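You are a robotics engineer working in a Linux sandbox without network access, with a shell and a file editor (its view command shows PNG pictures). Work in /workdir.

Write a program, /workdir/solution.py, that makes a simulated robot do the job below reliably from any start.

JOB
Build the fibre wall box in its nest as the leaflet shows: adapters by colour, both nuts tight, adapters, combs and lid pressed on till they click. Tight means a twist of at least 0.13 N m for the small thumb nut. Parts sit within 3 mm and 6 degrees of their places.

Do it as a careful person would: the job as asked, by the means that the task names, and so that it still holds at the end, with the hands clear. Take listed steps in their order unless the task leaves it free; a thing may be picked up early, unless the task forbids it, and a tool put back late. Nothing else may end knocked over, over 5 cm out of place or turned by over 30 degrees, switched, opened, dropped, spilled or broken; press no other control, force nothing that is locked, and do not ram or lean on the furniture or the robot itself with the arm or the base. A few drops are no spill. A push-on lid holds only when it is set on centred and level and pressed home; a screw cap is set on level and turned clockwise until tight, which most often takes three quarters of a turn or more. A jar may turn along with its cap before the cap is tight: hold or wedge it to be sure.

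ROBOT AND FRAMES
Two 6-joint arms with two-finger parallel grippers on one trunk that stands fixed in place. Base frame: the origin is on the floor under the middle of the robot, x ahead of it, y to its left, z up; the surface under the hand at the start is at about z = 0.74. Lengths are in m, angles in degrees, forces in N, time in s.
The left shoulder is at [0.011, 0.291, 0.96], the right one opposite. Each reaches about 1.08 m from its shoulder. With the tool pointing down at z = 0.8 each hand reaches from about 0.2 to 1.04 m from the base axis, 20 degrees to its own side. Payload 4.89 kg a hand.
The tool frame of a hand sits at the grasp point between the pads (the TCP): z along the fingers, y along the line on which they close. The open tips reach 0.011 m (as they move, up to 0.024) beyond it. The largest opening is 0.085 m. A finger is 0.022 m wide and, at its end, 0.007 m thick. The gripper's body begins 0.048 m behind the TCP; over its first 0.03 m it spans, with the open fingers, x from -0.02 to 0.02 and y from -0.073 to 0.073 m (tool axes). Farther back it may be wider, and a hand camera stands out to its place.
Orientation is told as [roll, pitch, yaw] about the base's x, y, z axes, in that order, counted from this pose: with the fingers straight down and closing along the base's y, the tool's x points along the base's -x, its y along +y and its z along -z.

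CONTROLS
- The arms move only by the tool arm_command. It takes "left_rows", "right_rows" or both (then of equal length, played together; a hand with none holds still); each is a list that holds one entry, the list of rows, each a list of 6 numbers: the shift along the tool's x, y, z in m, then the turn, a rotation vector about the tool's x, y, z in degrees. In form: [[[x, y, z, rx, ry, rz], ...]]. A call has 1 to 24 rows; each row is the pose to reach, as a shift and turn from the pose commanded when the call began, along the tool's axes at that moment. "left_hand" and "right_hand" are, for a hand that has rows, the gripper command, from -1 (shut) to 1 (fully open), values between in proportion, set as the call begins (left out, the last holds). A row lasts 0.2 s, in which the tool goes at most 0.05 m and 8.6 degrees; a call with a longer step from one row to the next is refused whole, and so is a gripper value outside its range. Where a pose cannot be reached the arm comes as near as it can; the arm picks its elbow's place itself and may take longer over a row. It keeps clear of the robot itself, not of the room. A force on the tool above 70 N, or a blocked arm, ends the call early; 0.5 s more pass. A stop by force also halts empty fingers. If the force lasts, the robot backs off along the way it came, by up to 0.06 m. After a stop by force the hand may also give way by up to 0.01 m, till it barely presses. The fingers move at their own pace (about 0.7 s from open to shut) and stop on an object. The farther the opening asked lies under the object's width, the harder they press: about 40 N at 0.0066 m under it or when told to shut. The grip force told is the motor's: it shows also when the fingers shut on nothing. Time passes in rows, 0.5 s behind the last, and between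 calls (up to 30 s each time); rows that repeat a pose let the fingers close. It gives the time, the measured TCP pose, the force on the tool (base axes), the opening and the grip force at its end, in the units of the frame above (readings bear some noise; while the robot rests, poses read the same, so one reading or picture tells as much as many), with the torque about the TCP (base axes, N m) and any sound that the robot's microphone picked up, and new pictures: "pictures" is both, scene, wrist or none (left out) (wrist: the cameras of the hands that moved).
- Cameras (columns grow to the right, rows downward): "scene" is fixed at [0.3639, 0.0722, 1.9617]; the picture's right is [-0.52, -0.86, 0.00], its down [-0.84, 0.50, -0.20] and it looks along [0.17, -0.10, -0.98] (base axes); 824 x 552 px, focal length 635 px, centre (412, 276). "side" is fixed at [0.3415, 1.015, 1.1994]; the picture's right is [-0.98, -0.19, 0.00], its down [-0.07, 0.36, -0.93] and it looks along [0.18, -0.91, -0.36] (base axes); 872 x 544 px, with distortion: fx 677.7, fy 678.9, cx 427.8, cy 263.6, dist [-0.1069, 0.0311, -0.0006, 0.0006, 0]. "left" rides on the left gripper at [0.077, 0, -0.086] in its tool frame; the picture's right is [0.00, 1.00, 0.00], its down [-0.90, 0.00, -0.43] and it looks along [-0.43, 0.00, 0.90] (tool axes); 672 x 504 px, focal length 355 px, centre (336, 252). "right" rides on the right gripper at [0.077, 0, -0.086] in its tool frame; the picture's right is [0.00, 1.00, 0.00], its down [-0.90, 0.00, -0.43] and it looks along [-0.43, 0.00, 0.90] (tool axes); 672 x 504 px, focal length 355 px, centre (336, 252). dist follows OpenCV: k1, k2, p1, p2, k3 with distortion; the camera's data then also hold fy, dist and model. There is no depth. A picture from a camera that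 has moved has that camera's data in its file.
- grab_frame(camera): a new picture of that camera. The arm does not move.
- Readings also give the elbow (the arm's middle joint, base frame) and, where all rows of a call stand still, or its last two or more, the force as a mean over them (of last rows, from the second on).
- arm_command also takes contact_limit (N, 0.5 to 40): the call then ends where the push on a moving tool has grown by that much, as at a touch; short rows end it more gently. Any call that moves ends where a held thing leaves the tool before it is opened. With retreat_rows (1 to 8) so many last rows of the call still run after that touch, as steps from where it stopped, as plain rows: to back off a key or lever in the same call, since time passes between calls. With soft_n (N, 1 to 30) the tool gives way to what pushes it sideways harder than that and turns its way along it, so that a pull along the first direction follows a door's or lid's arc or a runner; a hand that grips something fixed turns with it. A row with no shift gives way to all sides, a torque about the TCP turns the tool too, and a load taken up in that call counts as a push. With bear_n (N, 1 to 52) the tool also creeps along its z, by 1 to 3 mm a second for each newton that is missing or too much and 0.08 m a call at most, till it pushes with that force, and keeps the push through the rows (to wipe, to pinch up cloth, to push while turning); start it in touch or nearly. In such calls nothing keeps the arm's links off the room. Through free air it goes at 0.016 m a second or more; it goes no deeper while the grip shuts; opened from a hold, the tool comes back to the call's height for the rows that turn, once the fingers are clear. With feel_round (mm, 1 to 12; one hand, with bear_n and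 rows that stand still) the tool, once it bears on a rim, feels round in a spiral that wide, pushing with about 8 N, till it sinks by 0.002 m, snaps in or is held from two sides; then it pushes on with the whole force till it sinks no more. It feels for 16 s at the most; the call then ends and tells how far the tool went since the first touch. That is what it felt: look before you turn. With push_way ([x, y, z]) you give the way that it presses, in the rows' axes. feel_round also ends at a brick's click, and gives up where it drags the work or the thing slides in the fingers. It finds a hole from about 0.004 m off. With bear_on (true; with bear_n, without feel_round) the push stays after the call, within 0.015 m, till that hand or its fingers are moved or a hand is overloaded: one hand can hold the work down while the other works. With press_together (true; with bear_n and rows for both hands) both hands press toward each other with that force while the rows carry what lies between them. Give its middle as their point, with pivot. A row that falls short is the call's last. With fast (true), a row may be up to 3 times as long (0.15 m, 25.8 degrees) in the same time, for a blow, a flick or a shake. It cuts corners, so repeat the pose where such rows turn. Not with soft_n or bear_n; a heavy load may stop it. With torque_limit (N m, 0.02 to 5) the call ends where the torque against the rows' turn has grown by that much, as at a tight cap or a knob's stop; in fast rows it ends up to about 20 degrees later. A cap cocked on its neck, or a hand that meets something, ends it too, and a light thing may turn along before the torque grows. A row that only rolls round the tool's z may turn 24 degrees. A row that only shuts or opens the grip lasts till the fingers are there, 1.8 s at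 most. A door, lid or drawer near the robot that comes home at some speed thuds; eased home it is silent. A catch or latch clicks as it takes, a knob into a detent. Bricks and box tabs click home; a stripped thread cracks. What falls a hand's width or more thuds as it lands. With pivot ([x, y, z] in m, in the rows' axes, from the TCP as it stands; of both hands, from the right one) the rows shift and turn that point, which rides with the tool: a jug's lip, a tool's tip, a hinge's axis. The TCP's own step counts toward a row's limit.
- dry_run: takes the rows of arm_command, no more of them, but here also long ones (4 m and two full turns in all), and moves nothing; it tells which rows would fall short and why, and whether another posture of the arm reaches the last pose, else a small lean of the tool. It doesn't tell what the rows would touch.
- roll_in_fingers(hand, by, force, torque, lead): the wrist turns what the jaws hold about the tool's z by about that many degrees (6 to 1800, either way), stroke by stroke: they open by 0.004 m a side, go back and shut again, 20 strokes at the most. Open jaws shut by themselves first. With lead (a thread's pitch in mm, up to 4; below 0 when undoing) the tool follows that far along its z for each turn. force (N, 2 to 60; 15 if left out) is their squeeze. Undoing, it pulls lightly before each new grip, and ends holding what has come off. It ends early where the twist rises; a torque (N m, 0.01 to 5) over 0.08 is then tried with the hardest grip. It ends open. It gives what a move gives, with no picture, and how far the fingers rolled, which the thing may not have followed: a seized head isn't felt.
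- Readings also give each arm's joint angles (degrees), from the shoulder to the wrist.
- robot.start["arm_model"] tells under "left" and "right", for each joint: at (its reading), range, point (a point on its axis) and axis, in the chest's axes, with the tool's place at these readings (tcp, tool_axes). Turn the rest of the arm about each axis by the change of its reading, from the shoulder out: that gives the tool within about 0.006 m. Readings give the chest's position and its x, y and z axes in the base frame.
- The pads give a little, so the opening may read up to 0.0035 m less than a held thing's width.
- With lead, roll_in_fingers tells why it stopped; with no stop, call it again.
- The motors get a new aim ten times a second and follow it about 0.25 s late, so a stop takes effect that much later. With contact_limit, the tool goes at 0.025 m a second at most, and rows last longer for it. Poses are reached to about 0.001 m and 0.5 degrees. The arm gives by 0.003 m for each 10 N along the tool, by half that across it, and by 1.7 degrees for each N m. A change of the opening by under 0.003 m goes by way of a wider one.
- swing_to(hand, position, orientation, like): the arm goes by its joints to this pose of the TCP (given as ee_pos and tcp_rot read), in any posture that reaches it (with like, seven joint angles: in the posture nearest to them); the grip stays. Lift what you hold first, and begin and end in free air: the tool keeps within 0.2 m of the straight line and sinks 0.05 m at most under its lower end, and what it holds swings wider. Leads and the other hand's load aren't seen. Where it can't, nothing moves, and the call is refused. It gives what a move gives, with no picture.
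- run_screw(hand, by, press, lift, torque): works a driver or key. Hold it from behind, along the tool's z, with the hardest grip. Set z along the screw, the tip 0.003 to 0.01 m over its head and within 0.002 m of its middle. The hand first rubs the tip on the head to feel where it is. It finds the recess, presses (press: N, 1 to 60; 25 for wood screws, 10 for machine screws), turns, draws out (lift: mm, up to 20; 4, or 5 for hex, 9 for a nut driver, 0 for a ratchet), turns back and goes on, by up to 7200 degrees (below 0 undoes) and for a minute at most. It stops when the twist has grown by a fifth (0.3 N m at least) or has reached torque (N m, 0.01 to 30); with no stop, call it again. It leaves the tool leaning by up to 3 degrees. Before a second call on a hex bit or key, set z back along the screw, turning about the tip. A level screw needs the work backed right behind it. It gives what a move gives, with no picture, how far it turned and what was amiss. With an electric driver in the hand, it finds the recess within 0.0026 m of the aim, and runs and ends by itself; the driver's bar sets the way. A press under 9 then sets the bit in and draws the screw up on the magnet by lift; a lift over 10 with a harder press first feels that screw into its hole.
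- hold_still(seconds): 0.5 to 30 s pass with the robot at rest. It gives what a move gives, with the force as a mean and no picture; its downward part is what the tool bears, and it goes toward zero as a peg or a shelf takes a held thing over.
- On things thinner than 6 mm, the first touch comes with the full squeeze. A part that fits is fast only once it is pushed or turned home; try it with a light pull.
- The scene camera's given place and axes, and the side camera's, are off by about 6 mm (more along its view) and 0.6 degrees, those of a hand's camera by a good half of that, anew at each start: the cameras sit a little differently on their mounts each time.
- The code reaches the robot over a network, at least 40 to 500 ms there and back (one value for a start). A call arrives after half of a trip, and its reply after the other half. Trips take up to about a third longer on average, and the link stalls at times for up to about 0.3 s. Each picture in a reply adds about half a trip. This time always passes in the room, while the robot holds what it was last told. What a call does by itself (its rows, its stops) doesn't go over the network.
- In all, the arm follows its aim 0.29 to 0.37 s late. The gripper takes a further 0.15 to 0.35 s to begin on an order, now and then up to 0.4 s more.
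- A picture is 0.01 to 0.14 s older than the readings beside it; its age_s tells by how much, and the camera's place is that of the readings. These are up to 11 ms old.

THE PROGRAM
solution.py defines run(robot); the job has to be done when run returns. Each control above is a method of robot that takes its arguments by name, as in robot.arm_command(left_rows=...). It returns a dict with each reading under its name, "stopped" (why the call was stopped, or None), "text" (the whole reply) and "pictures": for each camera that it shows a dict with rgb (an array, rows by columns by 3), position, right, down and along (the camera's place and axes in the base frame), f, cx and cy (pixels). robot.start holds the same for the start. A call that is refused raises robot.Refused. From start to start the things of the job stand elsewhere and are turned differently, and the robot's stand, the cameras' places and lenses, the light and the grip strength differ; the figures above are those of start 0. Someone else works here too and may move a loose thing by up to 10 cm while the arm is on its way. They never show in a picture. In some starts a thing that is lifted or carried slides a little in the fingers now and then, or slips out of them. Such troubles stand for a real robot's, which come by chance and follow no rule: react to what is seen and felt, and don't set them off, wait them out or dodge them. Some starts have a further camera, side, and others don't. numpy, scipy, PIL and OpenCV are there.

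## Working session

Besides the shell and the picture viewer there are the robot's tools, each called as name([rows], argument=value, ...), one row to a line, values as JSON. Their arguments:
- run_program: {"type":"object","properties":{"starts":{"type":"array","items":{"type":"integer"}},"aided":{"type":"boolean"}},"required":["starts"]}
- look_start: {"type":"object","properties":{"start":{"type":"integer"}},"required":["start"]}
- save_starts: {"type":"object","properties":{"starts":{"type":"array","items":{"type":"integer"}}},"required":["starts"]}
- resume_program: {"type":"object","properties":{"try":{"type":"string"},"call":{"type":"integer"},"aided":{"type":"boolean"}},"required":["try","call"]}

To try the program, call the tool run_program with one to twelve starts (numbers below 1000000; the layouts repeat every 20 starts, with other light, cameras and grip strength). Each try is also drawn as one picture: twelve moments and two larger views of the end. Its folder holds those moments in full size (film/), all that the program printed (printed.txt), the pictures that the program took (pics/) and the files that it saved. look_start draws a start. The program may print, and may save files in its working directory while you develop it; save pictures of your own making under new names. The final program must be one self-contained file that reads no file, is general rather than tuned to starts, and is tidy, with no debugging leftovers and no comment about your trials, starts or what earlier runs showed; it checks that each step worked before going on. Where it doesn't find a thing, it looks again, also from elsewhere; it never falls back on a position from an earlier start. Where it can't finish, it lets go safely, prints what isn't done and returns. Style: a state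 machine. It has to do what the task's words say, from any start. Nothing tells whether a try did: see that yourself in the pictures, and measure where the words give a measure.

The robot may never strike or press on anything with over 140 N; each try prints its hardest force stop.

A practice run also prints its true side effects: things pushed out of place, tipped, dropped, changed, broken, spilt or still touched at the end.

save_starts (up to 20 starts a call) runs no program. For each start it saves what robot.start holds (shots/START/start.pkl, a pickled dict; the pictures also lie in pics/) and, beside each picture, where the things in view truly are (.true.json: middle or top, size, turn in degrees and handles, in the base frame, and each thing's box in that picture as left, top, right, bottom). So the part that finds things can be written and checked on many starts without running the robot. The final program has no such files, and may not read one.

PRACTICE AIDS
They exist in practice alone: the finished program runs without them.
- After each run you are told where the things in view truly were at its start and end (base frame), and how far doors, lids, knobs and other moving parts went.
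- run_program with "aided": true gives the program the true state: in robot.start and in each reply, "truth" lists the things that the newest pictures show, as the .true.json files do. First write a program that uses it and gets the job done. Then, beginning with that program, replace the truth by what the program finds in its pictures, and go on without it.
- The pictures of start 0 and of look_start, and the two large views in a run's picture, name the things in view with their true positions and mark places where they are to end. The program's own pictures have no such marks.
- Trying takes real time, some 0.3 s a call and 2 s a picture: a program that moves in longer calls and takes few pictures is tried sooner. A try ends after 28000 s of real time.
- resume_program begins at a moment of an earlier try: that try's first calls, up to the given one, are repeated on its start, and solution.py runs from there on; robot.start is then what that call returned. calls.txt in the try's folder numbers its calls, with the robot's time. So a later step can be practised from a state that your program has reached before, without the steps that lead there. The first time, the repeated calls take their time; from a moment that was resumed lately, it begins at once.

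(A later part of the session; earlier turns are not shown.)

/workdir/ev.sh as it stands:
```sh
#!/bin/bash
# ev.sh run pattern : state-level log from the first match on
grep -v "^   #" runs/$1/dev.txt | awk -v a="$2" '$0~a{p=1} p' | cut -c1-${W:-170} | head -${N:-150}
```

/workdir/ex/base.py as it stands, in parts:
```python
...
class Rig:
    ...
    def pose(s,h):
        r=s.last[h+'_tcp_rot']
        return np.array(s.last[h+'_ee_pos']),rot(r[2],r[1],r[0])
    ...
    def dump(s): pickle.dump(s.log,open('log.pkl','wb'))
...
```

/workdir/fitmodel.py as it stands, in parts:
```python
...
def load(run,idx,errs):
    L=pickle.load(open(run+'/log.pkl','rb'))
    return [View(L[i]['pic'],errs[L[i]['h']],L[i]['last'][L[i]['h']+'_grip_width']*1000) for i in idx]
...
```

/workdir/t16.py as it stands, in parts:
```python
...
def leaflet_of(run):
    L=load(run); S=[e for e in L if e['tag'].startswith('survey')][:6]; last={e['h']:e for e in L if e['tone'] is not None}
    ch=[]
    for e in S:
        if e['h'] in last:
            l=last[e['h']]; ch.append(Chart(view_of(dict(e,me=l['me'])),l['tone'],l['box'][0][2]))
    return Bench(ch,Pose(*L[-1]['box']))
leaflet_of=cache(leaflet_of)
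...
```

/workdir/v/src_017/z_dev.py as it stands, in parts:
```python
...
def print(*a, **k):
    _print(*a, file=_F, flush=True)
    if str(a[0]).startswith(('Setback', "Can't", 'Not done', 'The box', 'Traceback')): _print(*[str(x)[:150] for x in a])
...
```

run_program(starts=[90,91,92,93,94,95,96,97,98,99,100,101], aided=true)

```text
start 90: the program ran to its end; ended at 1264 s after 560 calls; force stops 0; side effects: none; picture: runs/018_start90/film.png
truly, at the start (base frame, m): cable grommet middle [0.902, -0.369, 0.747], turned -139.0 degrees; cable grommet middle [0.601, -0.077, 0.747], turned 82.0 degrees; fibre spool middle [0.737, -0.409, 0.747], turned 93.0 degrees; fibre spool middle [0.793, -0.156, 0.747], turned -38.0 degrees; splitter module middle [0.544, -0.323, 0.746], turned -16.0 degrees; cable clamp bar middle [0.571, 0.217, 0.744], turned 85.0 degrees; white splice cassette middle [0.906, -0.243, 0.744], turned -90.0 degrees; cassette cover middle [0.906, 0.064, 0.744], turned -91.0 degrees; blue adapter middle [0.724, -0.098, 0.745], turned 101.0 degrees; blue adapter middle [0.646, -0.258, 0.745], turned 110.0 degrees; green adapter middle [0.771, -0.327, 0.745], turned -117.0 degrees; green adapter middle [0.703, -0.163, 0.745], turned -35.0 degrees; small thumb nut middle [0.533, 0.299, 0.746], turned 96.0 degrees; small thumb nut middle [0.519, 0.357, 0.746], turned 112.0 degrees; splice comb middle [0.567, -0.154, 0.745], turned 86.0 degrees; splice comb middle [0.623, -0.194, 0.745], turned -7.0 degrees
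truly, at the end (base frame, m): cable grommet middle [0.664, 0.121, 0.757], turned -90.0 degrees; cable grommet middle [0.664, 0.088, 0.757], turned 90.0 degrees; fibre spool middle [0.783, -0.027, 0.757], turned -152.0 degrees; fibre spool middle [0.784, 0.118, 0.757], turned -38.0 degrees; splitter module middle [0.783, 0.045, 0.756], turned 90.0 degrees; cable clamp bar middle [0.697, 0.105, 0.76], turned 90.0 degrees; white splice cassette middle [0.783, 0.045, 0.769], turned -90.0 degrees; cassette cover middle [0.784, 0.046, 0.778], turned 90.0 degrees; blue adapter middle [0.697, 0.009, 0.761], turned 90.0 degrees; blue adapter middle [0.697, 0.033, 0.761], turned 90.0 degrees; green adapter middle [0.697, -0.015, 0.761], turned 90.0 degrees; green adapter middle [0.697, -0.039, 0.761], turned 90.0 degrees; small thumb nut middle [0.697, 0.075, 0.77], turned 37.0 degrees; small thumb nut middle [0.697, 0.133, 0.77], turned 22.0 degrees; splice comb middle [0.783, 0.017, 0.774], turned 90.0 degrees; splice comb middle [0.783, 0.073, 0.774], turned -89.0 degrees
Setback in CARRY: forced drop
Setback in CARRY: forced drop
Setback in CARRY: forced drop
Setback in APPROACH: the thumb nut is not where it was
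Setback in CARRY: forced drop
The box is built.

start 91: the program ran to its end; ended at 1456 s after 570 calls; force stops 0; side effects: none; picture: runs/018_start91/film.png
truly, at the start (base frame, m): cable grommet middle [0.826, -0.25, 0.747], turned 112.0 degrees; cable grommet middle [0.944, -0.304, 0.747], turned -139.0 degrees; fibre spool middle [0.649, -0.206, 0.747], turned -89.0 degrees; fibre spool middle [0.551, -0.436, 0.747], turned 40.0 degrees; splitter module middle [0.802, -0.341, 0.746], turned 109.0 degrees; cable clamp bar middle [0.492, 0.272, 0.744], turned 119.0 degrees; white splice cassette middle [0.932, -0.396, 0.744], turned 17.0 degrees; cassette cover middle [0.884, -0.188, 0.744], turned -91.0 degrees; blue adapter middle [0.758, -0.226, 0.745], turned -62.0 degrees; blue adapter middle [0.729, -0.331, 0.745], turned -128.0 degrees; green adapter middle [0.592, -0.353, 0.745], turned -117.0 degrees; green adapter middle [0.642, -0.295, 0.745], turned -81.0 degrees; small thumb nut middle [0.507, 0.154, 0.746], turned 166.0 degrees; small thumb nut middle [0.714, 0.397, 0.746], turned 139.0 degrees; splice comb middle [0.534, -0.291, 0.745], turned 23.0 degrees; splice comb middle [0.631, -0.429, 0.745], turned -168.0 degrees
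truly, at the end (base frame, m): cable grommet middle [0.664, 0.022, 0.757], turned 90.0 degrees; cable grommet middle [0.664, -0.012, 0.757], turned -90.0 degrees; fibre spool middle [0.784, 0.017, 0.757], turned -89.0 degrees; fibre spool middle [0.784, -0.126, 0.757], turned 130.0 degrees; splitter module middle [0.783, -0.055, 0.756], turned -90.0 degrees; cable clamp bar middle [0.698, 0.005, 0.76], turned 90.0 degrees; white splice cassette middle [0.784, -0.054, 0.769], turned 90.0 degrees; cassette cover middle [0.784, -0.055, 0.778], turned -90.0 degrees; blue adapter middle [0.697, -0.066, 0.761], turned -90.0 degrees; blue adapter middle [0.697, -0.09, 0.761], turned -90.0 degrees; green adapter middle [0.697, -0.138, 0.761], turned 90.0 degrees; green adapter middle [0.697, -0.114, 0.761], turned -90.0 degrees; small thumb nut middle [0.697, -0.024, 0.77], turned -121.0 degrees; small thumb nut middle [0.697, 0.034, 0.77], turned 118.0 degrees; splice comb middle [0.784, -0.082, 0.774], turned 90.0 degrees; splice comb middle [0.784, -0.026, 0.774], turned 90.0 degrees
Setback in CARRY: forced tip
Setback in CARRY: forced drop
Setback in CARRY: forced drop
Setback in PRESS: green adapter 1 does not click and may be upside down
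Setback in CARRY: forced drop
The box is built.

start 92: the program ran to its end; ended at 1152 s after 472 calls; force stops 0; side effects: none; picture: runs/018_start92/film.png
truly, at the start (base frame, m): cable grommet middle [0.512, 0.042, 0.747], turned -85.0 degrees; cable grommet middle [0.787, -0.226, 0.747], turned 126.0 degrees; fibre spool middle [0.715, -0.162, 0.747], turned 53.0 degrees; fibre spool middle [0.647, -0.426, 0.747], turned 130.0 degrees; splitter module middle [0.511, -0.153, 0.746], turned -23.0 degrees; cable clamp bar middle [0.389, 0.305, 0.744], turned -35.0 degrees; white splice cassette middle [0.871, -0.321, 0.744], turned 162.0 degrees; cassette cover middle [0.803, 0.051, 0.744], turned -99.0 degrees; blue adapter middle [0.623, -0.121, 0.745], turned -110.0 degrees; blue adapter middle [0.574, -0.293, 0.745], turned -176.0 degrees; green adapter middle [0.73, -0.264, 0.745], turned 1.0 degrees; green adapter middle [0.725, -0.097, 0.745], turned -3.0 degrees; small thumb nut middle [0.612, 0.396, 0.746], turned 162.0 degrees; small thumb nut middle [0.495, 0.386, 0.746], turned -163.0 degrees; splice comb middle [0.523, -0.227, 0.745], turned 165.0 degrees; splice comb middle [0.448, -0.373, 0.745], turned 2.0 degrees
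truly, at the end (base frame, m): cable grommet middle [0.563, 0.087, 0.757], turned -90.0 degrees; cable grommet middle [0.563, 0.122, 0.757], turned -90.0 degrees; fibre spool middle [0.683, 0.117, 0.757], turned -41.0 degrees; fibre spool middle [0.683, -0.026, 0.757], turned -48.0 degrees; splitter module middle [0.683, 0.046, 0.756], turned -90.0 degrees; cable clamp bar middle [0.596, 0.104, 0.76], turned -90.0 degrees; white splice cassette middle [0.683, 0.045, 0.769], turned -90.0 degrees; cassette cover middle [0.683, 0.045, 0.778], turned -90.0 degrees; blue adapter middle [0.597, 0.033, 0.761], turned -90.0 degrees; blue adapter middle [0.597, 0.009, 0.761], turned -90.0 degrees; green adapter middle [0.597, -0.015, 0.761], turned 90.0 degrees; small thumb nut middle [0.597, 0.075, 0.77], turned 148.0 degrees; small thumb nut middle [0.597, 0.133, 0.77], turned -178.0 degrees; splice comb middle [0.683, 0.073, 0.774], turned 90.0 degrees; splice comb middle [0.683, 0.017, 0.774], turned 90.0 degrees; wall box lid middle [0.647, 0.046, 0.79], turned -90.0 degrees
Setback in CARRY: forced drop
Setback in CARRY: forced tip
Setback in CARRY: forced drop
Setback in CARRY: forced drop
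The box is built.

start 93: the program ran to its end; ended at 1367 s after 525 calls; force stops 0; side effects: none; picture: runs/018_start93/film.png
truly, at the start (base frame, m): cable grommet middle [0.651, -0.29, 0.747], turned 168.0 degrees; cable grommet middle [0.616, -0.321, 0.747], turned 179.0 degrees; fibre spool middle [0.995, -0.275, 0.747], turned -118.0 degrees; fibre spool middle [0.661, -0.141, 0.747], turned 8.0 degrees; splitter module middle [0.767, -0.41, 0.746], turned -156.0 degrees; cable clamp bar middle [0.536, 0.107, 0.744], turned 119.0 degrees; white splice cassette middle [0.869, -0.345, 0.744], turned 92.0 degrees; cassette cover middle [0.899, 0.039, 0.744], turned 95.0 degrees; blue adapter middle [0.819, -0.171, 0.745], turned 150.0 degrees; blue adapter middle [0.769, -0.236, 0.745], turned -106.0 degrees; green adapter middle [0.782, -0.324, 0.745], turned -29.0 degrees; green adapter middle [0.696, -0.198, 0.745], turned -102.0 degrees; small thumb nut middle [0.658, 0.211, 0.746], turned 44.0 degrees; small thumb nut middle [0.647, 0.29, 0.746], turned 172.0 degrees; splice comb middle [0.605, -0.251, 0.745], turned 173.0 degrees; splice comb middle [0.545, -0.251, 0.745], turned 154.0 degrees
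truly, at the end (base frame, m): cable grommet middle [0.663, 0.086, 0.757], turned -90.0 degrees; cable grommet middle [0.664, 0.12, 0.757], turned -90.0 degrees; fibre spool middle [0.783, -0.028, 0.757], turned -28.0 degrees; fibre spool middle [0.783, 0.117, 0.757], turned 86.0 degrees; splitter module middle [0.783, 0.044, 0.756], turned -90.0 degrees; cable clamp bar middle [0.696, 0.103, 0.76], turned 90.0 degrees; white splice cassette middle [0.784, 0.045, 0.769], turned 90.0 degrees; cassette cover middle [0.783, 0.045, 0.778], turned -90.0 degrees; blue adapter middle [0.697, 0.009, 0.761], turned -90.0 degrees; blue adapter middle [0.697, 0.033, 0.761], turned -90.0 degrees; green adapter middle [0.697, -0.039, 0.761], turned 90.0 degrees; green adapter middle [0.697, -0.015, 0.761], turned -90.0 degrees; small thumb nut middle [0.697, 0.133, 0.77], turned 76.0 degrees; small thumb nut middle [0.697, 0.075, 0.77], turned 156.0 degrees; splice comb middle [0.784, 0.017, 0.774], turned 90.0 degrees; splice comb middle [0.784, 0.073, 0.774], turned 90.0 degrees
Setback in CARRY: forced drop
Setback in CARRY: forced drop
Setback in INSERT: thumb nut 2 does not go into its seat
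Setback in CARRY: forced drop
Setback in CARRY: forced drop
The box is built.

start 94: the program ran to its end; ended at 1747 s after 744 calls; force stops 0; side effects: none; picture: runs/018_start94/film.png
truly, at the start (base frame, m): cable grommet middle [0.67, -0.263, 0.747], turned -104.0 degrees; cable grommet middle [0.804, -0.4, 0.747], turned -77.0 degrees; fibre spool middle [0.559, -0.116, 0.747], turned 75.0 degrees; fibre spool middle [0.831, -0.333, 0.747], turned -9.0 degrees; splitter module middle [0.54, -0.268, 0.746], turned -6.0 degrees; cable clamp bar middle [0.612, 0.071, 0.744], turned 64.0 degrees; white splice cassette middle [0.975, -0.283, 0.744], turned -35.0 degrees; cassette cover middle [0.912, -0.005, 0.744], turned 81.0 degrees; blue adapter middle [0.694, -0.142, 0.745], turned 155.0 degrees; blue adapter middle [0.76, -0.259, 0.745], turned -128.0 degrees; green adapter middle [0.839, -0.278, 0.745], turned -97.0 degrees; green adapter middle [0.843, -0.179, 0.745], turned -81.0 degrees; small thumb nut middle [0.543, 0.17, 0.746], turned 2.0 degrees; small thumb nut middle [0.542, 0.3, 0.746], turned -55.0 degrees; splice comb middle [0.552, -0.216, 0.745], turned -93.0 degrees; splice comb middle [0.691, -0.435, 0.745], turned -157.0 degrees
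truly, at the end (base frame, m): cable grommet middle [0.663, 0.088, 0.757], turned -90.0 degrees; cable grommet middle [0.663, 0.122, 0.757], turned -90.0 degrees; fibre spool middle [0.783, 0.117, 0.757], turned 74.0 degrees; fibre spool middle [0.783, -0.027, 0.757], turned 81.0 degrees; splitter module middle [0.783, 0.045, 0.756], turned 90.0 degrees; cable clamp bar middle [0.698, 0.105, 0.76], turned 90.0 degrees; white splice cassette middle [0.784, 0.045, 0.769], turned -90.0 degrees; cassette cover middle [0.783, 0.045, 0.778], turned 90.0 degrees; blue adapter middle [0.697, 0.033, 0.761], turned -90.0 degrees; blue adapter middle [0.697, 0.009, 0.761], turned 90.0 degrees; green adapter middle [0.697, -0.015, 0.761], turned -90.0 degrees; green adapter middle [0.697, -0.039, 0.761], turned 90.0 degrees; small thumb nut middle [0.697, 0.075, 0.77], turned -102.0 degrees; small thumb nut middle [0.697, 0.133, 0.77], turned 24.0 degrees; splice comb middle [0.784, 0.073, 0.774], turned -90.0 degrees; splice comb middle [0.783, 0.017, 0.774], turned -90.0 degrees
Setback in CARRY: forced drop
Setback in PRESS: blue adapter 1 does not click and may be upside down
Setback in CARRY: forced drop
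Setback in CARRY: the part has slid in the fingers
Setback in CARRY: forced drop
Setback in CARRY: stopped in row 8 (left hand): the held thing left the tool; the commanded pose is now the measured one
Setback in APPROACH: the thumb nut is not where it was
Setback in CARRY: forced drop
Setback in INSERT: cassette cover does not go into its seat
The box is built.

start 95: the program ran to its end; ended at 1328 s after 564 calls; force stops 0; side effects: none; picture: runs/018_start95/film.png
truly, at the start (base frame, m): cable grommet middle [0.565, -0.085, 0.747], turned -103.0 degrees; cable grommet middle [0.564, -0.023, 0.747], turned -73.0 degrees; fibre spool middle [0.471, -0.021, 0.747], turned 153.0 degrees; fibre spool middle [0.728, -0.166, 0.747], turned -81.0 degrees; splitter module middle [0.485, -0.284, 0.746], turned 21.0 degrees; cable clamp bar middle [0.685, 0.209, 0.744], turned 134.0 degrees; white splice cassette middle [0.841, -0.348, 0.744], turned 121.0 degrees; cassette cover middle [0.853, 0.119, 0.744], turned -77.0 degrees; blue adapter middle [0.728, -0.11, 0.745], turned -66.0 degrees; blue adapter middle [0.715, -0.25, 0.745], turned -114.0 degrees; green adapter middle [0.648, -0.361, 0.745], turned -147.0 degrees; green adapter middle [0.652, -0.186, 0.745], turned 50.0 degrees; small thumb nut middle [0.518, 0.274, 0.746], turned -113.0 degrees; small thumb nut middle [0.551, 0.335, 0.746], turned 104.0 degrees; splice comb middle [0.586, -0.168, 0.745], turned 113.0 degrees; splice comb middle [0.598, -0.276, 0.745], turned 125.0 degrees
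truly, at the end (base frame, m): cable grommet middle [0.614, 0.121, 0.757], turned -90.0 degrees; cable grommet middle [0.614, 0.087, 0.757], turned -90.0 degrees; fibre spool middle [0.733, 0.117, 0.757], turned 154.0 degrees; fibre spool middle [0.733, -0.027, 0.757], turned -80.0 degrees; splitter module middle [0.734, 0.044, 0.756], turned 90.0 degrees; cable clamp bar middle [0.647, 0.104, 0.76], turned 90.0 degrees; white splice cassette middle [0.733, 0.045, 0.769], turned 90.0 degrees; cassette cover middle [0.734, 0.045, 0.778], turned -90.0 degrees; blue adapter middle [0.648, 0.033, 0.761], turned -90.0 degrees; blue adapter middle [0.648, 0.009, 0.761], turned -90.0 degrees; green adapter middle [0.648, -0.015, 0.761], turned -90.0 degrees; green adapter middle [0.648, -0.039, 0.761], turned 90.0 degrees; small thumb nut middle [0.648, 0.075, 0.77], turned -38.0 degrees; small thumb nut middle [0.647, 0.133, 0.77], turned 88.0 degrees; splice comb middle [0.733, 0.073, 0.774], turned 89.0 degrees; splice comb middle [0.733, 0.017, 0.774], turned 91.0 degrees
Setback in CARRY: forced tip
Setback in CARRY: forced tip
Setback in CARRY: forced drop
Setback in PRESS: green adapter 2 does not click and may be upside down
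Setback in CARRY: forced drop
The box is built.

start 96: the program ran to its end; ended at 1189 s after 519 calls; force stops 0; side effects: none; picture: runs/018_start96/film.png
truly, at the start (base frame, m): cable grommet middle [0.783, -0.176, 0.747], turned -21.0 degrees; cable grommet middle [0.55, 0.069, 0.747], turned 71.0 degrees; fibre spool middle [0.619, 0.123, 0.747], turned 81.0 degrees; fibre spool middle [0.923, -0.351, 0.747], turned -108.0 degrees; splitter module middle [0.834, -0.271, 0.746], turned -51.0 degrees; cable clamp bar middle [0.566, 0.414, 0.744], turned 14.0 degrees; white splice cassette middle [0.897, -0.115, 0.744], turned -92.0 degrees; cassette cover middle [0.919, 0.094, 0.744], turned -86.0 degrees; blue adapter middle [0.621, -0.049, 0.745], turned -54.0 degrees; blue adapter middle [0.635, -0.123, 0.745], turned -119.0 degrees; green adapter middle [0.75, -0.314, 0.745], turned -41.0 degrees; green adapter middle [0.698, -0.218, 0.745], turned -68.0 degrees; small thumb nut middle [0.588, 0.323, 0.746], turned -167.0 degrees; small thumb nut middle [0.624, 0.37, 0.746], turned -88.0 degrees; splice comb middle [0.572, -0.157, 0.745], turned 89.0 degrees; splice comb middle [0.49, -0.213, 0.745], turned -173.0 degrees
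truly, at the end (base frame, m): cable grommet middle [0.664, 0.121, 0.757], turned 90.0 degrees; cable grommet middle [0.664, 0.088, 0.757], turned -90.0 degrees; fibre spool middle [0.784, 0.117, 0.757], turned 76.0 degrees; fibre spool middle [0.784, -0.027, 0.757], turned -154.0 degrees; splitter module middle [0.784, 0.045, 0.756], turned 90.0 degrees; cable clamp bar middle [0.697, 0.105, 0.76], turned -90.0 degrees; white splice cassette middle [0.784, 0.045, 0.769], turned -90.0 degrees; cassette cover middle [0.784, 0.045, 0.778], turned -90.0 degrees; blue adapter middle [0.697, 0.009, 0.761], turned 90.0 degrees; blue adapter middle [0.697, 0.033, 0.761], turned -90.0 degrees; green adapter middle [0.698, -0.039, 0.761], turned 90.0 degrees; green adapter middle [0.698, -0.015, 0.761], turned -90.0 degrees; small thumb nut middle [0.697, 0.075, 0.77], turned -177.0 degrees; small thumb nut middle [0.697, 0.133, 0.77], turned -109.0 degrees; splice comb middle [0.784, 0.017, 0.774], turned 90.0 degrees; splice comb middle [0.784, 0.073, 0.774], turned 90.0 degrees
Setback in CARRY: forced drop
Setback in CARRY: forced drop
Setback in CARRY: forced drop
Setback in CARRY: forced drop
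The box is built.

start 97: the program ran to its end; ended at 1219 s after 560 calls; force stops 0; side effects: none; picture: runs/018_start97/film.png
truly, at the start (base frame, m): cable grommet middle [0.61, -0.103, 0.747], turned -9.0 degrees; cable grommet middle [0.669, -0.102, 0.747], turned 34.0 degrees; fibre spool middle [0.555, 0.09, 0.747], turned 175.0 degrees; fibre spool middle [0.892, -0.216, 0.747], turned 87.0 degrees; splitter module middle [0.624, -0.308, 0.746], turned 17.0 degrees; cable clamp bar middle [0.676, 0.472, 0.744], turned 0.0 degrees; white splice cassette middle [0.865, -0.404, 0.744], turned -91.0 degrees; cassette cover middle [0.898, -0.024, 0.744], turned -87.0 degrees; blue adapter middle [0.759, -0.153, 0.745], turned -102.0 degrees; blue adapter middle [0.802, -0.199, 0.745], turned -114.0 degrees; green adapter middle [0.812, -0.263, 0.745], turned 21.0 degrees; green adapter middle [0.77, -0.11, 0.745], turned -77.0 degrees; small thumb nut middle [0.723, 0.207, 0.746], turned 12.0 degrees; small thumb nut middle [0.633, 0.272, 0.746], turned -58.0 degrees; splice comb middle [0.534, -0.15, 0.745], turned -134.0 degrees; splice comb middle [0.664, -0.413, 0.745], turned 2.0 degrees
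truly, at the end (base frame, m): cable grommet middle [0.664, 0.088, 0.757], turned -89.0 degrees; cable grommet middle [0.664, 0.122, 0.757], turned 90.0 degrees; fibre spool middle [0.784, 0.118, 0.757], turned 175.0 degrees; fibre spool middle [0.783, -0.026, 0.757], turned 87.0 degrees; splitter module middle [0.783, 0.046, 0.756], turned 90.0 degrees; cable clamp bar middle [0.697, 0.105, 0.76], turned -89.0 degrees; white splice cassette middle [0.783, 0.045, 0.769], turned 90.0 degrees; cassette cover middle [0.784, 0.046, 0.778], turned -90.0 degrees; blue adapter middle [0.697, 0.009, 0.761], turned -90.0 degrees; blue adapter middle [0.697, 0.033, 0.761], turned -90.0 degrees; green adapter middle [0.697, -0.015, 0.761], turned 90.0 degrees; green adapter middle [0.697, -0.039, 0.761], turned -90.0 degrees; small thumb nut middle [0.697, 0.133, 0.77], turned -3.0 degrees; small thumb nut middle [0.697, 0.075, 0.77], turned -75.0 degrees; splice comb middle [0.783, 0.073, 0.774], turned 90.0 degrees; splice comb middle [0.784, 0.017, 0.774], turned 89.0 degrees
Setback in CARRY: forced drop
Setback in CARRY: forced drop
Setback in CARRY: forced drop
Setback in CARRY: forced drop
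The box is built.

start 98: the program ran to its end; ended at 1273 s after 566 calls; force stops 0; side effects: none; picture: runs/018_start98/film.png
truly, at the start (base frame, m): cable grommet middle [0.645, -0.043, 0.747], turned -72.0 degrees; cable grommet middle [0.872, -0.292, 0.747], turned -68.0 degrees; fibre spool middle [0.946, -0.205, 0.747], turned 30.0 degrees; fibre spool middle [0.603, -0.449, 0.747], turned -175.0 degrees; splitter module middle [0.811, -0.368, 0.746], turned -33.0 degrees; cable clamp bar middle [0.697, 0.453, 0.744], turned -56.0 degrees; white splice cassette middle [1.028, -0.315, 0.744], turned 25.0 degrees; cassette cover middle [0.933, -0.006, 0.744], turned -92.0 degrees; blue adapter middle [0.835, -0.184, 0.745], turned 149.0 degrees; blue adapter middle [0.783, -0.164, 0.745], turned -18.0 degrees; green adapter middle [0.68, -0.418, 0.745], turned 3.0 degrees; green adapter middle [0.767, -0.237, 0.745], turned -78.0 degrees; small thumb nut middle [0.641, 0.189, 0.746], turned 67.0 degrees; small thumb nut middle [0.664, 0.338, 0.746], turned 55.0 degrees; splice comb middle [0.71, -0.311, 0.745], turned -121.0 degrees; splice comb middle [0.531, -0.324, 0.745], turned 11.0 degrees
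truly, at the end (base frame, m): cable grommet middle [0.713, 0.037, 0.757], turned -89.0 degrees; cable grommet middle [0.714, 0.071, 0.757], turned 90.0 degrees; fibre spool middle [0.833, -0.077, 0.757], turned 121.0 degrees; fibre spool middle [0.833, 0.068, 0.757], turned 95.0 degrees; splitter module middle [0.833, -0.004, 0.756], turned 90.0 degrees; cable clamp bar middle [0.748, 0.053, 0.76], turned 90.0 degrees; white splice cassette middle [0.833, -0.005, 0.769], turned 90.0 degrees; cassette cover middle [0.933, -0.006, 0.744], turned -92.0 degrees; blue adapter middle [0.747, -0.017, 0.761], turned -90.0 degrees; blue adapter middle [0.747, -0.041, 0.761], turned 90.0 degrees; green adapter middle [0.747, -0.065, 0.761], turned 90.0 degrees; green adapter middle [0.747, -0.089, 0.761], turned -89.0 degrees; small thumb nut middle [0.747, 0.083, 0.77], turned 70.0 degrees; small thumb nut middle [0.747, 0.025, 0.77], turned 34.0 degrees; splice comb middle [0.833, -0.033, 0.774], turned -89.0 degrees; splice comb middle [0.833, 0.023, 0.774], turned -90.0 degrees
Setback in CARRY: forced drop
Setback in CARRY: forced drop
Setback in CARRY: forced drop
Setback in CARRY: forced drop
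Setback in APPROACH: no way to take hold of the cassette cover where it seems to lie
Setback in APPROACH: no way to take hold of the cassette cover where it seems to lie
Setback in APPROACH: no way to take hold of the cassette cover where it seems to lie
Setback in APPROACH: no way to take hold of the cassette cover where it seems to lie
Setback in APPROACH: no way to take hold of the cassette cover where it seems to lie
Setback in APPROACH: no way to take hold of the cassette cover where it seems to lie
Setback in APPROACH: no way to take hold of the cassette cover where it seems to lie
Setback in APPROACH: no way to take hold of the cassette cover where it seems to lie
Can't go on: no cassette cover is to be found
Not done: cassette cover, lid

start 99: the program ran to its end; ended at 1235 s after 518 calls; force stops 0; side effects: none; picture: runs/018_start99/film.png
truly, at the start (base frame, m): cable grommet middle [0.701, -0.335, 0.747], turned 0.0 degrees; cable grommet middle [0.873, -0.148, 0.747], turned -76.0 degrees; fibre spool middle [0.812, -0.157, 0.747], turned 91.0 degrees; fibre spool middle [0.55, -0.17, 0.747], turned 83.0 degrees; splitter module middle [0.833, -0.392, 0.746], turned -87.0 degrees; cable clamp bar middle [0.651, 0.183, 0.744], turned 178.0 degrees; white splice cassette middle [0.983, -0.289, 0.744], turned -178.0 degrees; cassette cover middle [0.904, -0.003, 0.744], turned -92.0 degrees; blue adapter middle [0.738, -0.127, 0.745], turned -51.0 degrees; blue adapter middle [0.764, -0.231, 0.745], turned 129.0 degrees; green adapter middle [0.645, -0.404, 0.745], turned 153.0 degrees; green adapter middle [0.668, -0.197, 0.745], turned 77.0 degrees; small thumb nut middle [0.577, 0.14, 0.746], turned -48.0 degrees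; small thumb nut middle [0.583, 0.255, 0.746], turned -123.0 degrees; splice comb middle [0.548, -0.236, 0.745], turned 152.0 degrees; splice comb middle [0.592, -0.291, 0.745], turned -159.0 degrees
truly, at the end (base frame, m): cable grommet middle [0.664, 0.088, 0.757], turned 90.0 degrees; cable grommet middle [0.664, 0.122, 0.757], turned 90.0 degrees; fibre spool middle [0.783, -0.026, 0.757], turned 91.0 degrees; fibre spool middle [0.784, 0.118, 0.757], turned 84.0 degrees; splitter module middle [0.783, 0.046, 0.756], turned 90.0 degrees; cable clamp bar middle [0.697, 0.105, 0.76], turned 90.0 degrees; white splice cassette middle [0.783, 0.045, 0.769], turned -90.0 degrees; cassette cover middle [0.783, 0.046, 0.778], turned -90.0 degrees; blue adapter middle [0.697, 0.033, 0.761], turned -90.0 degrees; blue adapter middle [0.697, 0.009, 0.761], turned 90.0 degrees; green adapter middle [0.697, -0.039, 0.761], turned -89.0 degrees; green adapter middle [0.697, -0.015, 0.761], turned 90.0 degrees; small thumb nut middle [0.697, 0.075, 0.77], turned 25.0 degrees; small thumb nut middle [0.697, 0.133, 0.77], turned -146.0 degrees; splice comb middle [0.783, 0.073, 0.774], turned 90.0 degrees; splice comb middle [0.783, 0.017, 0.774], turned -90.0 degrees
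Setback in CARRY: forced drop
Setback in CARRY: forced drop
Setback in CARRY: forced drop
Setback in CARRY: forced drop
The box is built.

start 100: the program ran to its end; ended at 1184 s after 505 calls; force stops 0; side effects: none; picture: runs/018_start100/film.png
truly, at the start (base frame, m): cable grommet middle [0.388, -0.058, 0.747], turned 78.0 degrees; cable grommet middle [0.535, -0.247, 0.747], turned -106.0 degrees; fibre spool middle [0.472, -0.027, 0.747], turned 103.0 degrees; fibre spool middle [0.534, -0.411, 0.747], turned 31.0 degrees; splitter module middle [0.725, -0.373, 0.746], turned 86.0 degrees; cable clamp bar middle [0.451, 0.081, 0.744], turned 140.0 degrees; white splice cassette middle [0.878, -0.335, 0.744], turned -95.0 degrees; cassette cover middle [0.796, -0.051, 0.744], turned -104.0 degrees; blue adapter middle [0.68, -0.187, 0.745], turned -114.0 degrees; blue adapter middle [0.538, -0.173, 0.745], turned 112.0 degrees; green adapter middle [0.531, -0.324, 0.745], turned 179.0 degrees; green adapter middle [0.618, -0.121, 0.745], turned -59.0 degrees; small thumb nut middle [0.644, 0.393, 0.746], turned -126.0 degrees; small thumb nut middle [0.418, 0.411, 0.746], turned 50.0 degrees; splice comb middle [0.443, -0.185, 0.745], turned -41.0 degrees; splice comb middle [0.602, -0.362, 0.745], turned -165.0 degrees
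truly, at the end (base frame, m): cable grommet middle [0.564, 0.087, 0.757], turned 90.0 degrees; cable grommet middle [0.564, 0.121, 0.757], turned -90.0 degrees; fibre spool middle [0.683, 0.117, 0.757], turned 103.0 degrees; fibre spool middle [0.683, -0.027, 0.757], turned 121.0 degrees; splitter module middle [0.683, 0.045, 0.756], turned -90.0 degrees; cable clamp bar middle [0.598, 0.103, 0.76], turned 90.0 degrees; white splice cassette middle [0.683, 0.045, 0.769], turned -90.0 degrees; cassette cover middle [0.684, 0.044, 0.778], turned -90.0 degrees; blue adapter middle [0.597, 0.033, 0.761], turned -90.0 degrees; blue adapter middle [0.597, 0.009, 0.761], turned 90.0 degrees; green adapter middle [0.597, -0.015, 0.761], turned -90.0 degrees; green adapter middle [0.597, -0.039, 0.761], turned -90.0 degrees; small thumb nut middle [0.597, 0.075, 0.77], turned -154.0 degrees; small thumb nut middle [0.597, 0.133, 0.77], turned 13.0 degrees; splice comb middle [0.683, 0.073, 0.774], turned -90.0 degrees; splice comb middle [0.683, 0.017, 0.774], turned -90.0 degrees
Setback in GRASP: the fingers closed to 0 mm, not on the thumb nut
Setback in CARRY: forced drop
Setback in CARRY: forced drop
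Setback in CARRY: forced drop
Setback in CARRY: forced drop
The box is built.

start 101: the program ran to its end; ended at 1109 s after 460 calls; force stops 0; side effects: none; picture: runs/018_start101/film.png
truly, at the start (base frame, m): cable grommet middle [0.418, -0.209, 0.747], turned 82.0 degrees; cable grommet middle [0.527, -0.15, 0.747], turned -166.0 degrees; fibre spool middle [0.55, -0.061, 0.747], turned 38.0 degrees; fibre spool middle [0.759, -0.463, 0.747], turned 122.0 degrees; splitter module middle [0.765, -0.199, 0.746], turned -163.0 degrees; cable clamp bar middle [0.61, 0.348, 0.744], turned -117.0 degrees; white splice cassette middle [0.873, -0.159, 0.744], turned 89.0 degrees; cassette cover middle [0.844, 0.028, 0.744], turned -89.0 degrees; blue adapter middle [0.678, -0.187, 0.745], turned -106.0 degrees; blue adapter middle [0.631, -0.315, 0.745], turned -145.0 degrees; green adapter middle [0.798, -0.286, 0.745], turned -154.0 degrees; green adapter middle [0.619, -0.264, 0.745], turned -102.0 degrees; small thumb nut middle [0.584, 0.206, 0.746], turned -93.0 degrees; small thumb nut middle [0.467, 0.274, 0.746], turned -1.0 degrees; splice comb middle [0.608, -0.203, 0.745], turned 177.0 degrees; splice comb middle [0.666, -0.381, 0.745], turned 50.0 degrees
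truly, at the end (base frame, m): cable grommet middle [0.613, 0.072, 0.757], turned 90.0 degrees; cable grommet middle [0.613, 0.038, 0.757], turned 90.0 degrees; fibre spool middle [0.733, 0.068, 0.757], turned 135.0 degrees; fibre spool middle [0.732, -0.076, 0.757], turned -149.0 degrees; splitter module middle [0.733, -0.004, 0.756], turned -90.0 degrees; cable clamp bar middle [0.647, 0.055, 0.76], turned 90.0 degrees; white splice cassette middle [0.732, -0.004, 0.769], turned 90.0 degrees; cassette cover middle [0.732, -0.004, 0.778], turned -90.0 degrees; blue adapter middle [0.647, -0.016, 0.761], turned -90.0 degrees; blue adapter middle [0.647, -0.04, 0.761], turned -90.0 degrees; green adapter middle [0.647, -0.088, 0.761], turned -90.0 degrees; green adapter middle [0.647, -0.064, 0.761], turned -90.0 degrees; small thumb nut middle [0.646, 0.084, 0.77], turned -156.0 degrees; small thumb nut middle [0.646, 0.026, 0.77], turned -16.0 degrees; splice comb middle [0.732, 0.024, 0.774], turned 90.0 degrees; splice comb middle [0.732, -0.032, 0.774], turned 90.0 degrees
Setback in CARRY: forced drop
Setback in CARRY: forced drop
Setback in CARRY: forced drop
Setback in CARRY: forced drop
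The box is built.
```

```bash
cd /workdir; python3 an.py 018 | cut -c1-700; N=12 ./ev.sh 017_start78 "^APPROACH cassette cover"; N=14 ./ev.sh 018_start98 "^APPROACH cassette cover"; ls runs/018_start98/pics | wc -l
```

```text
== runs/018_start100 t 1184 grip 42 built snaps 7 check max 1.0 0.6 min s 0.77
   [307s thumb nut 1] Setback in GRASP: the fingers closed to 0 mm, not on the thumb nut | S:thumb nut 1 | [358s drop thumb nut 1] Setback in CARRY: forced drop | S:thumb nut 1 | A:thumb nut 2 | [550s drop thumb nut 2] Setback in CARRY: forced drop | S:thumb nut 2 | A:spool 2 | [908s drop comb 2] Setback in CARRY: forced drop | S:comb 2 | A:comb 2 | S:comb 2 | [1071s drop lid] Setback in CARRY: forced drop | S:lid | A:lid | S:lid
== runs/018_start101 t 1109 grip 23 built snaps 7 check max 1.3 0.5 min s 0.58
   [293s drop clamp bar] Setback in CARRY: forced drop | S:clamp bar | [375s drop thumb nut 1] Setback in CARRY: forced drop | S:thumb nut 1 | A:thumb nut 1 | S:thumb nut 1 | [770s drop spool 1] Setback in CARRY: forced drop | S:spool 1 | A:spool 2 | [953s drop comb 1] Setback in CARRY: forced drop | S:comb 1
== runs/018_start90 t 1264 grip 27 built snaps 7 check max 1.2 0.6 min s 0.72
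   [142s drop grommet 2] Setback in CARRY: forced drop | S:grommet 2 | A:grommet 2 | A:blue adapter 2 | [304s drop green adapter 1] Setback in CARRY: forced drop | S:green adapter 1 | A:green adapter 1 | S:green adapter 1 | [487s drop thumb nut 1] Setback in CARRY: forced drop | S:thumb nut 1 | A:thumb nut 1 | S:thumb nut 1 | [588s thumb nut 1] Setback in APPROACH: the thumb nut is not where it was | A:thumb nut 2 | S:thumb nut 2 | A:thumb nut 2 | S:thumb nut 2 | A:spool 2 | [1035s drop spool 2] Setback in CARRY: forced drop | S:spool 2 | A:cassette cover
== runs/018_start91 t 1456 grip 27 built snaps 7 check max 1.9 0.8 min s 0.69
   [186s tip blue adapter 1] Setback in CARRY: forced tip | S:blue adapter 1 | [265s drop blue adapter 2] Setback in CARRY: forced drop | S:blue adapter 2 | A:blue adapter 2 | [372s drop green adapter 1] Setback in CARRY: forced drop | S:green adapter 1 | A:green adapter 1 | S:green adapter 1 | A:green adapter 1 | S:green adapter 1 | [555s green adapter 1] Setback in PRESS: green adapter 1 does not click and may be upside down | S:green adapter 1 | A:green adapter 1 | S:green adapter 1 | A:green adapter 1 | S:green adapter 1 | A:cassette cover | [1331s drop lid] Setback in CARRY: forced drop | S:lid | A:lid | S:lid
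== runs/018_start92 t 1152 grip 41 built snaps 7 check max 1.6 0.9 min s 0.55
   [206s drop blue adapter 2] Setback in CARRY: forced drop | S:blue adapter 2 | A:green adapter 2 | A:clamp bar | [392s tip clamp bar] Setback in CARRY: forced tip | S:clamp bar | [755s drop spool 1] Setback in CARRY: forced drop | S:spool 1 | A:spool 1 | S:spool 1 | A:spool 2 | [995s drop comb 1] Setback in CARRY: forced drop | S:comb 1
== runs/018_start93 t 1366 grip 36 built snaps 7 check max 1.8 1.3 min s 0.58
   [195s drop blue adapter 1] Setback in CARRY: forced drop | S:blue adapter 1 | [407s drop thumb nut 1] Setback in CARRY: forced drop | S:thumb nut 1 | [648s thumb nut 2] Setback in INSERT: thumb nut 2 does not go into its seat | A:thumb nut 2 | S:thumb nut 2 | A:thumb nut 2 | S:thumb nut 2 | A:splitter | [942s drop splitter] Setback in CARRY: forced drop | S:splitter | [1029s drop spool 1] Setback in CARRY: forced drop | S:spool 1 | A:spool 2 | A:cassette cover
== runs/018_start94 t 1746 grip 22 built snaps 7 check max 1.2 0.6 min s 0.67
   A:grommet 2 | [196s drop blue adapter 1] Setback in CARRY: forced drop | S:blue adapter 1 | A:blue adapter 1 | S:blue adapter 1 | [312s blue adapter 1] Setback in PRESS: blue adapter 1 does not click and may be upside down | S:blue adapter 1 | A:blue adapter 1 | S:blue adapter 1 | A:blue adapter 1 | S:blue adapter 1 | [491s drop blue adapter 2] Setback in CARRY: forced drop | S:blue adapter 2 | A:blue adapter 2 | [607s green adapter 2] Setback in CARRY: the part has slid in the fingers | A:green adapter 2 | S:green adapter 2 | [835s drop thumb nut 2] Setback in CARRY: forced drop | S:thumb nut 2 | A:thumb nut 2 | S:thumb nut 2 | A:thumb nut 2 | S:thumb nut 2 | [1008s thumb nut 2] Setback 
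== runs/018_start95 t 1328 grip 44 built snaps 7 check max 1.3 0.7 min s 0.68
   [134s tip grommet 2] Setback in CARRY: forced tip | S:grommet 2 | A:grommet 2 | S:grommet 2 | [281s tip blue adapter 1] Setback in CARRY: forced tip | S:blue adapter 1 | A:blue adapter 1 | S:blue adapter 1 | [456s drop green adapter 1] Setback in CARRY: forced drop | S:green adapter 1 | A:green adapter 1 | S:green adapter 1 | [594s green adapter 2] Setback in PRESS: green adapter 2 does not click and may be upside down | S:green adapter 2 | A:green adapter 2 | S:green adapter 2 | A:green adapter 2 | S:green adapter 2 | [1155s drop cassette] Setback in CARRY: forced drop | S:cassette
== runs/018_start96 t 1189 grip 43 built snaps 7 check max 1.3 0.4 min s 0.73
   A:blue adapter 2 | [336s drop thumb nut 1] Setback in CARRY: forced drop | S:thumb nut 1 | [620s drop splitter] Setback in CARRY: forced drop | S:splitter | [728s drop spool 2] Setback in CARRY: forced drop | S:spool 2 | S:spool 2 | S:spool 2 | S:spool 2 | S:spool 2 | A:spool 2 | S:spool 2 | [1036s drop comb 2] Setback in CARRY: forced drop | S:comb 2 | A:cassette cover
== runs/018_start97 t 1219 grip 25 built snaps 7 check max 1.4 0.8 min s 0.61
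   A:grommet 2 | [148s drop grommet 2] Setback in CARRY: forced drop | S:grommet 2 | [298s drop green adapter 2] Setback in CARRY: forced drop | S:green adapter 2 | A:green adapter 2 | S:green adapter 2 | A:thumb nut 1 | S:thumb nut 1 | A:thumb nut 1 | S:thumb nut 1 | A:cassette | [905s drop cassette] Setback in CARRY: forced drop | S:cassette | A:cassette | S:cassette | [1036s drop comb 1] Setback in CARRY: forced drop | S:comb 1 | A:comb 2 | A:cassette cover
== runs/018_start98 t 1273 grip 34 FAILED snaps 6 check max 1.4 1.0 min s 0.76
   [284s drop clamp bar] Setback in CARRY: forced drop | S:clamp bar | A:clamp bar | [383s drop thumb nut 1] Setback in CARRY: forced drop | S:thumb nut 1 | A:spool 1 | A:spool 2 | A:cassette | [871s drop comb 1] Setback in CARRY: forced drop | S:comb 1 | A:comb 1 | S:comb 1 | [996s drop comb 2] Setback in CARRY: forced drop | S:comb 2 | [1055s cassette cover] Setback in APPROACH: no way to take hold of the cassette cover where it seems to lie | S:cassette cover | [1081s cassette cover] Setback in APPROACH: no way to take hold of the cassette cover where it seems to lie | S:cassette cover | [1114s cassette cover] Setback in APPROACH: no way to take hold of the cassette cover where it seems t
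== runs/018_start99 t 1235 grip 26 built snaps 7 check max 1.4 0.8 min s 0.63
   [118s drop grommet 1] Setback in CARRY: forced drop | S:grommet 1 | A:grommet 1 | S:grommet 1 | A:green adapter 2 | A:clamp bar | [456s drop clamp bar] Setback in CARRY: forced drop | S:clamp bar | [662s drop thumb nut 2] Setback in CARRY: forced drop | S:thumb nut 2 | A:splitter | A:cassette | A:cassette cover | [1090s drop cassette cover] Setback in CARRY: forced drop | S:cassette cover | A:cassette cover | S:cassette cover
APPROACH cassette cover
  plan right [933.2  -5.9 740.1] 87.6 45.7 False  grip [-4.7  0.  28.7] 180 40 lay 40 w 55.8 55.8 64.8 tool tilt 40
GRASP cassette cover
  held [-14.9   0.   25. ] 40.0 180.0
SET_ASIDE cassette cover
APPROACH cassette cover
  plan right [ 877.3 -223.7  740.1] 42.9 0.9 True  grip [ 0.   0.  21.3] 180 0 lay 0 w 55.8 55.8 69.8 tool tilt 0
GRASP cassette cover
  held [ 0.6 -0.  20.8] 0.0 180.0
CARRY cassette cover
     slid False
INSERT cassette cover
APPROACH cassette cover
Setback in APPROACH: no way to take hold of the cassette cover where it seems to lie
RECOVER cassette cover
APPROACH cassette cover
SEARCH cassette cover
     hunt fit [932.9  -5.7 743.6] up 1.00 yaw -92 s0.96 m0.80
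     hunt fit [932.8  -5.7 744.1] up 1.00 yaw -92 s0.96 m0.80
HUNT cassette cover (np.False_, 0) [933.  -6. 740. 933.  -6. 740.]
APPROACH cassette cover
Setback in APPROACH: no way to take hold of the cassette cover where it seems to lie
RECOVER cassette cover
APPROACH cassette cover
SEARCH cassette cover
APPROACH cassette cover
304
```

```bash
cd /workdir; grep -h -A1 "^APPROACH cassette cover" runs/01[2-8]*/dev.txt > /dev/null; for f in runs/01[23578]*/dev.txt; do awk -v f=$f '/^APPROACH/{n=$0} /^  plan/&&n~/cover/&&!d{d=1; print substr(f,6,12), $0; getline; while($0~/^GRASP|^   #/) getline; print "      ->", $0}' $f | paste - - | cut -c1-190; done | awk '$0~/False/' | sort -t'[' -k2 | tail -50
```

```text
012_start31/   plan right [ 883.8 -187.3  739.7] 89.2 14.8 False [14.3, 0.0, -15.5, 0.0, 0.0, 55.8, 69.8, 0.0]	      ->      fit grasp d[0. 0. 0.] a0.0 s0.84
018_start91/   plan right [ 884.3 -187.5  740.2] 89.0 14.8 False  grip [-15.5   0.   21.3] 0 0 lay 0 w 55.8 55.8 69.8 tool tilt 0	      ->   held [-15.5   0.   21.3] 0.0 -0.0
013_start46/   plan right [894.  -15.  740.1] 91.8 21.4 False [18.8, 0.0, 0.0, 15.0, 0.0, 55.8, 64.8, 0.0]	      ->   held [ 3.  -0.  22.2] 15.0 -0.0
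012_start26/   plan right [894.  -15.1 740.4] 91.3 21.4 False [18.8, 0.0, 0.0, 15.0, 0.0, 55.8, 64.8, 0.0]	      ->      fit grasp d[-0.   0.3  0. ] a0.0 s0.59
017_start86/   plan right [894.1 -15.6 740.4] 91.6 21.4 False  grip [-1.8  0.  23.4] 0 15 lay 15 w 55.8 55.8 64.8 tool tilt 15	      ->   held [ 4.3  0.  23.1] 15.0 -0.0
013_start37/   plan right [898.6 -24.7 740. ] 92.5 20.2 False [17.2, 0.0, 0.0, 15.0, 0.0, 55.8, 69.8, 0.0]	      ->   held [ 5.4 -0.  23.2] 15.0 -0.0
018_start97/   plan right [898.7 -24.1 740.4] 92.5 20.2 False  grip [-1.8  0.  23.4] 0 15 lay 15 w 55.8 55.8 69.8 tool tilt 15	      ->   held [ 4.3  0.  23.1] 15.0 -0.0
018_start93/   plan left [898.8  38.  739.9] 95.1 17.9 False  grip [ 1.  -0.  22.6] 180 8 lay 8 w 55.8 55.8 69.8 tool tilt 8	      ->   held [ 2.2  0.  22.5] 8.0 180.0
012_start33/   plan left [899.5  38.7 740.2] 95.2 17.9 False [14.8, 180.0, 0.0, 8.0, 0.0, 55.8, 69.8, 0.0]	      ->      fit grasp d[ 0.  -0.2  0. ] a0.0 s0.66
017_start83/   plan left [903.6   5.5 739.6] 108.3 18.7 False  grip [ 1.8 -0.  23.4] 180 15 lay 15 w 55.8 55.8 69.8 tool tilt 15	      ->   held [ 4.3  0.  23.1] 15.0 180.0
013_start43/   plan left [904.1   6.6 740. ] 108.1 18.8 False [17.2, 180.0, 0.0, 15.0, 0.0, 55.8, 69.8, 0.0]	      ->   held [ 3.7 -0.  23.1] 15.0 180.0
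018_start99/   plan right [904.1  -2.9 740.3] 88.3 22.8 False  grip [-17.3   0.   23.4] 0 15 lay 15 w 55.8 55.8 69.8 tool tilt 15	      ->   held [-10.7   0.   27.1] 15.0 -0.0
017_start79/   plan right [904.6  -3.7 739.6] 88.2 22.0 False  grip [-2.6  0.  23.9] 0 22 lay 22 w 55.8 55.8 69.8 tool tilt 22	      ->   held [ 6.6  0.  23.2] 22.0 -0.0
013_start39/   plan right [904.9  -2.  739.9] 88.3 22.2 False [19.7, 0.0, 0.0, 22.0, 0.0, 55.8, 69.8, 0.0]	      ->   held [ 6.  -0.  22.4] 22.0 0.0
012_start30/   plan left [906.2  62.9 740.1] 88.9 18.2 False [14.8, 180.0, 0.0, 8.0, 0.0, 55.8, 69.8, 0.0]	      ->      fit grasp d[-0.  -0.3  0. ] a0.0 s0.79
018_start90/   plan left [906.8  64.1 740. ] 88.9 18.2 False  grip [ 1.  -0.  22.6] 180 8 lay 8 w 55.8 55.8 69.8 tool tilt 8	      ->   held [ 2.2  0.  22.5] 8.0 180.0
012_start34/   plan right [911.4  -3.6 740.2] 81.2 21.3 False [19.7, 0.0, 0.0, 22.0, 0.0, 55.8, 69.8, 0.0]	      ->      fit grasp d[-0. -0.  0.] a0.0 s0.55
018_start94/   plan right [911.5  -4.2 739.9] 81.2 22.3 False  grip [-17.3   0.   23.4] 0 15 lay 15 w 55.8 55.8 69.8 tool tilt 15	      ->   held [-10.7   0.   27.1] 15.0 -0.0
013_start44/   plan right [911.6 -52.4 740. ] 93.4 20.7 False [17.2, 0.0, 0.0, 15.0, 0.0, 55.8, 69.8, 0.0]	      ->   held [ 4.6  0.  22.6] 15.0 0.0
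017_start84/   plan right [911.7 -52.5 740.4] 93.4 20.7 False  grip [-1.8  0.  23.4] 0 15 lay 15 w 55.8 55.8 69.8 tool tilt 15	      ->   held [ 4.3  0.  23.1] 15.0 -0.0
013_start36/   plan left [918.3  94.1 740. ] 94.0 17.8 False [14.8, 180.0, 0.0, 8.0, 0.0, 55.8, 69.8, 0.0]	      ->   held [ 2.7  0.  23.3] 8.0 180.0
018_start96/   plan left [918.9  94.  739.9] 93.9 17.9 False  grip [ 1.  -0.  22.6] 180 8 lay 8 w 55.8 55.8 69.8 tool tilt 8	      ->   held [ 2.2  0.  22.5] 8.0 180.0
013_start58/   plan right [932.9  -6.1 740.1] 87.7 44.6 False [41.3, 0.0, -15.5, 30.0, 5.0, 55.8, 64.8, 0.0]	      -> Setback in GRASP: stopped in row 1 (right hand): the held thing left the
017_start78/   plan right [933.2  -5.9 740.1] 87.6 45.7 False  grip [-4.7  0.  28.7] 180 40 lay 40 w 55.8 55.8 64.8 tool tilt 40	      ->   held [-14.9   0.   25. ] 40.0 180.0
012_start29/   plan right [935.9 -90.5 739.9] 85.4 27.0 False [26.4, 0.0, -62.0, 15.0, 0.0, 55.8, 69.8, 0.0]	      ->      fit grasp d[0.1 0.7 0. ] a0.0 s0.54
017_start89/   plan right [935.9 -90.7 740. ] 85.3 26.1 False  grip [-63.    0.   22.6] 0 8 lay 8 w 55.8 55.8 69.8 tool tilt 8	      ->   held [-59.2   0.   31.1] 8.0 -0.0
013_start42/   plan right [954.5  13.6 740. ] 77.4 29.8 False [27.1, 0.0, -31.0, 30.0, 0.0, 55.8, 69.8, 0.0]	      ->   held [-18.    0.   37.4] 30.0 0.0
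017_start82/   plan right [954.6  13.  740.4] 77.6 28.7 False  grip [-4.7  0.  23.7] 180 40 lay 40 w 55.8 55.8 69.8 tool tilt 40	      ->   held [-11.6   0.   21.2] 40.0 180.0
012_start22/   plan right [955.1  17.  740.3] 77.6 30.1 False [27.1, 0.0, -31.0, 30.0, 0.0, 55.8, 69.8, 0.0]	      ->      fit grasp d[0.1 0.5 0. ] a0.0 s0.35
017_start85/   plan left [959.7  48.6 740.1] 114.0 22.8 False  grip [ 3.3 -0.  24.1] 180 30 lay 30 w 55.8 55.8 69.8 tool tilt 30	      ->   held [ 9.2  0.  22.5] 30.0 180.0
012_start25/   plan left [960.   50.6 740. ] 113.6 22.8 False [22.5, 180.0, 0.0, 30.0, 0.0, 55.8, 69.8, 0.0]	      ->      fit grasp d[-0.1  0.2  0. ] a0.0 s0.51
```

```bash
cd /workdir; cat > t35.py <<'E'
# cache benches + scenes of runs with pictures -> v/scenes.pkl (survives loss of pictures)
from t17 import *
S=pickle.load(open('v/scenes.pkl','rb')) if os.path.exists('v/scenes.pkl') else {}
for d in sorted(sum([glob.glob('runs/'+a+'*') for a in sys.argv[1:]],[])):
    run=os.path.basename(d); n=int(run.split('start')[1])%20
    if n in S: continue
    L=load(run); e=next(e for e in L if e['tag'].startswith('approach')); b=leaflet_of(run)
    S[n]=dict(box=e['box'],loose=e['loose'],top=b.top,wall_y=b.wall_y,leaflet=b.leaflet and ((b.leaflet.pose.p,b.leaflet.pose.r),2*(b.leaflet.half_width-6)))
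pickle.dump(S,open('v/scenes.pkl','wb')); print(sorted(S))
E
python3 t35.py 018
```

```text
[0, 1, 10, 11, 12, 13, 14, 15, 16, 17, 18, 19]
```

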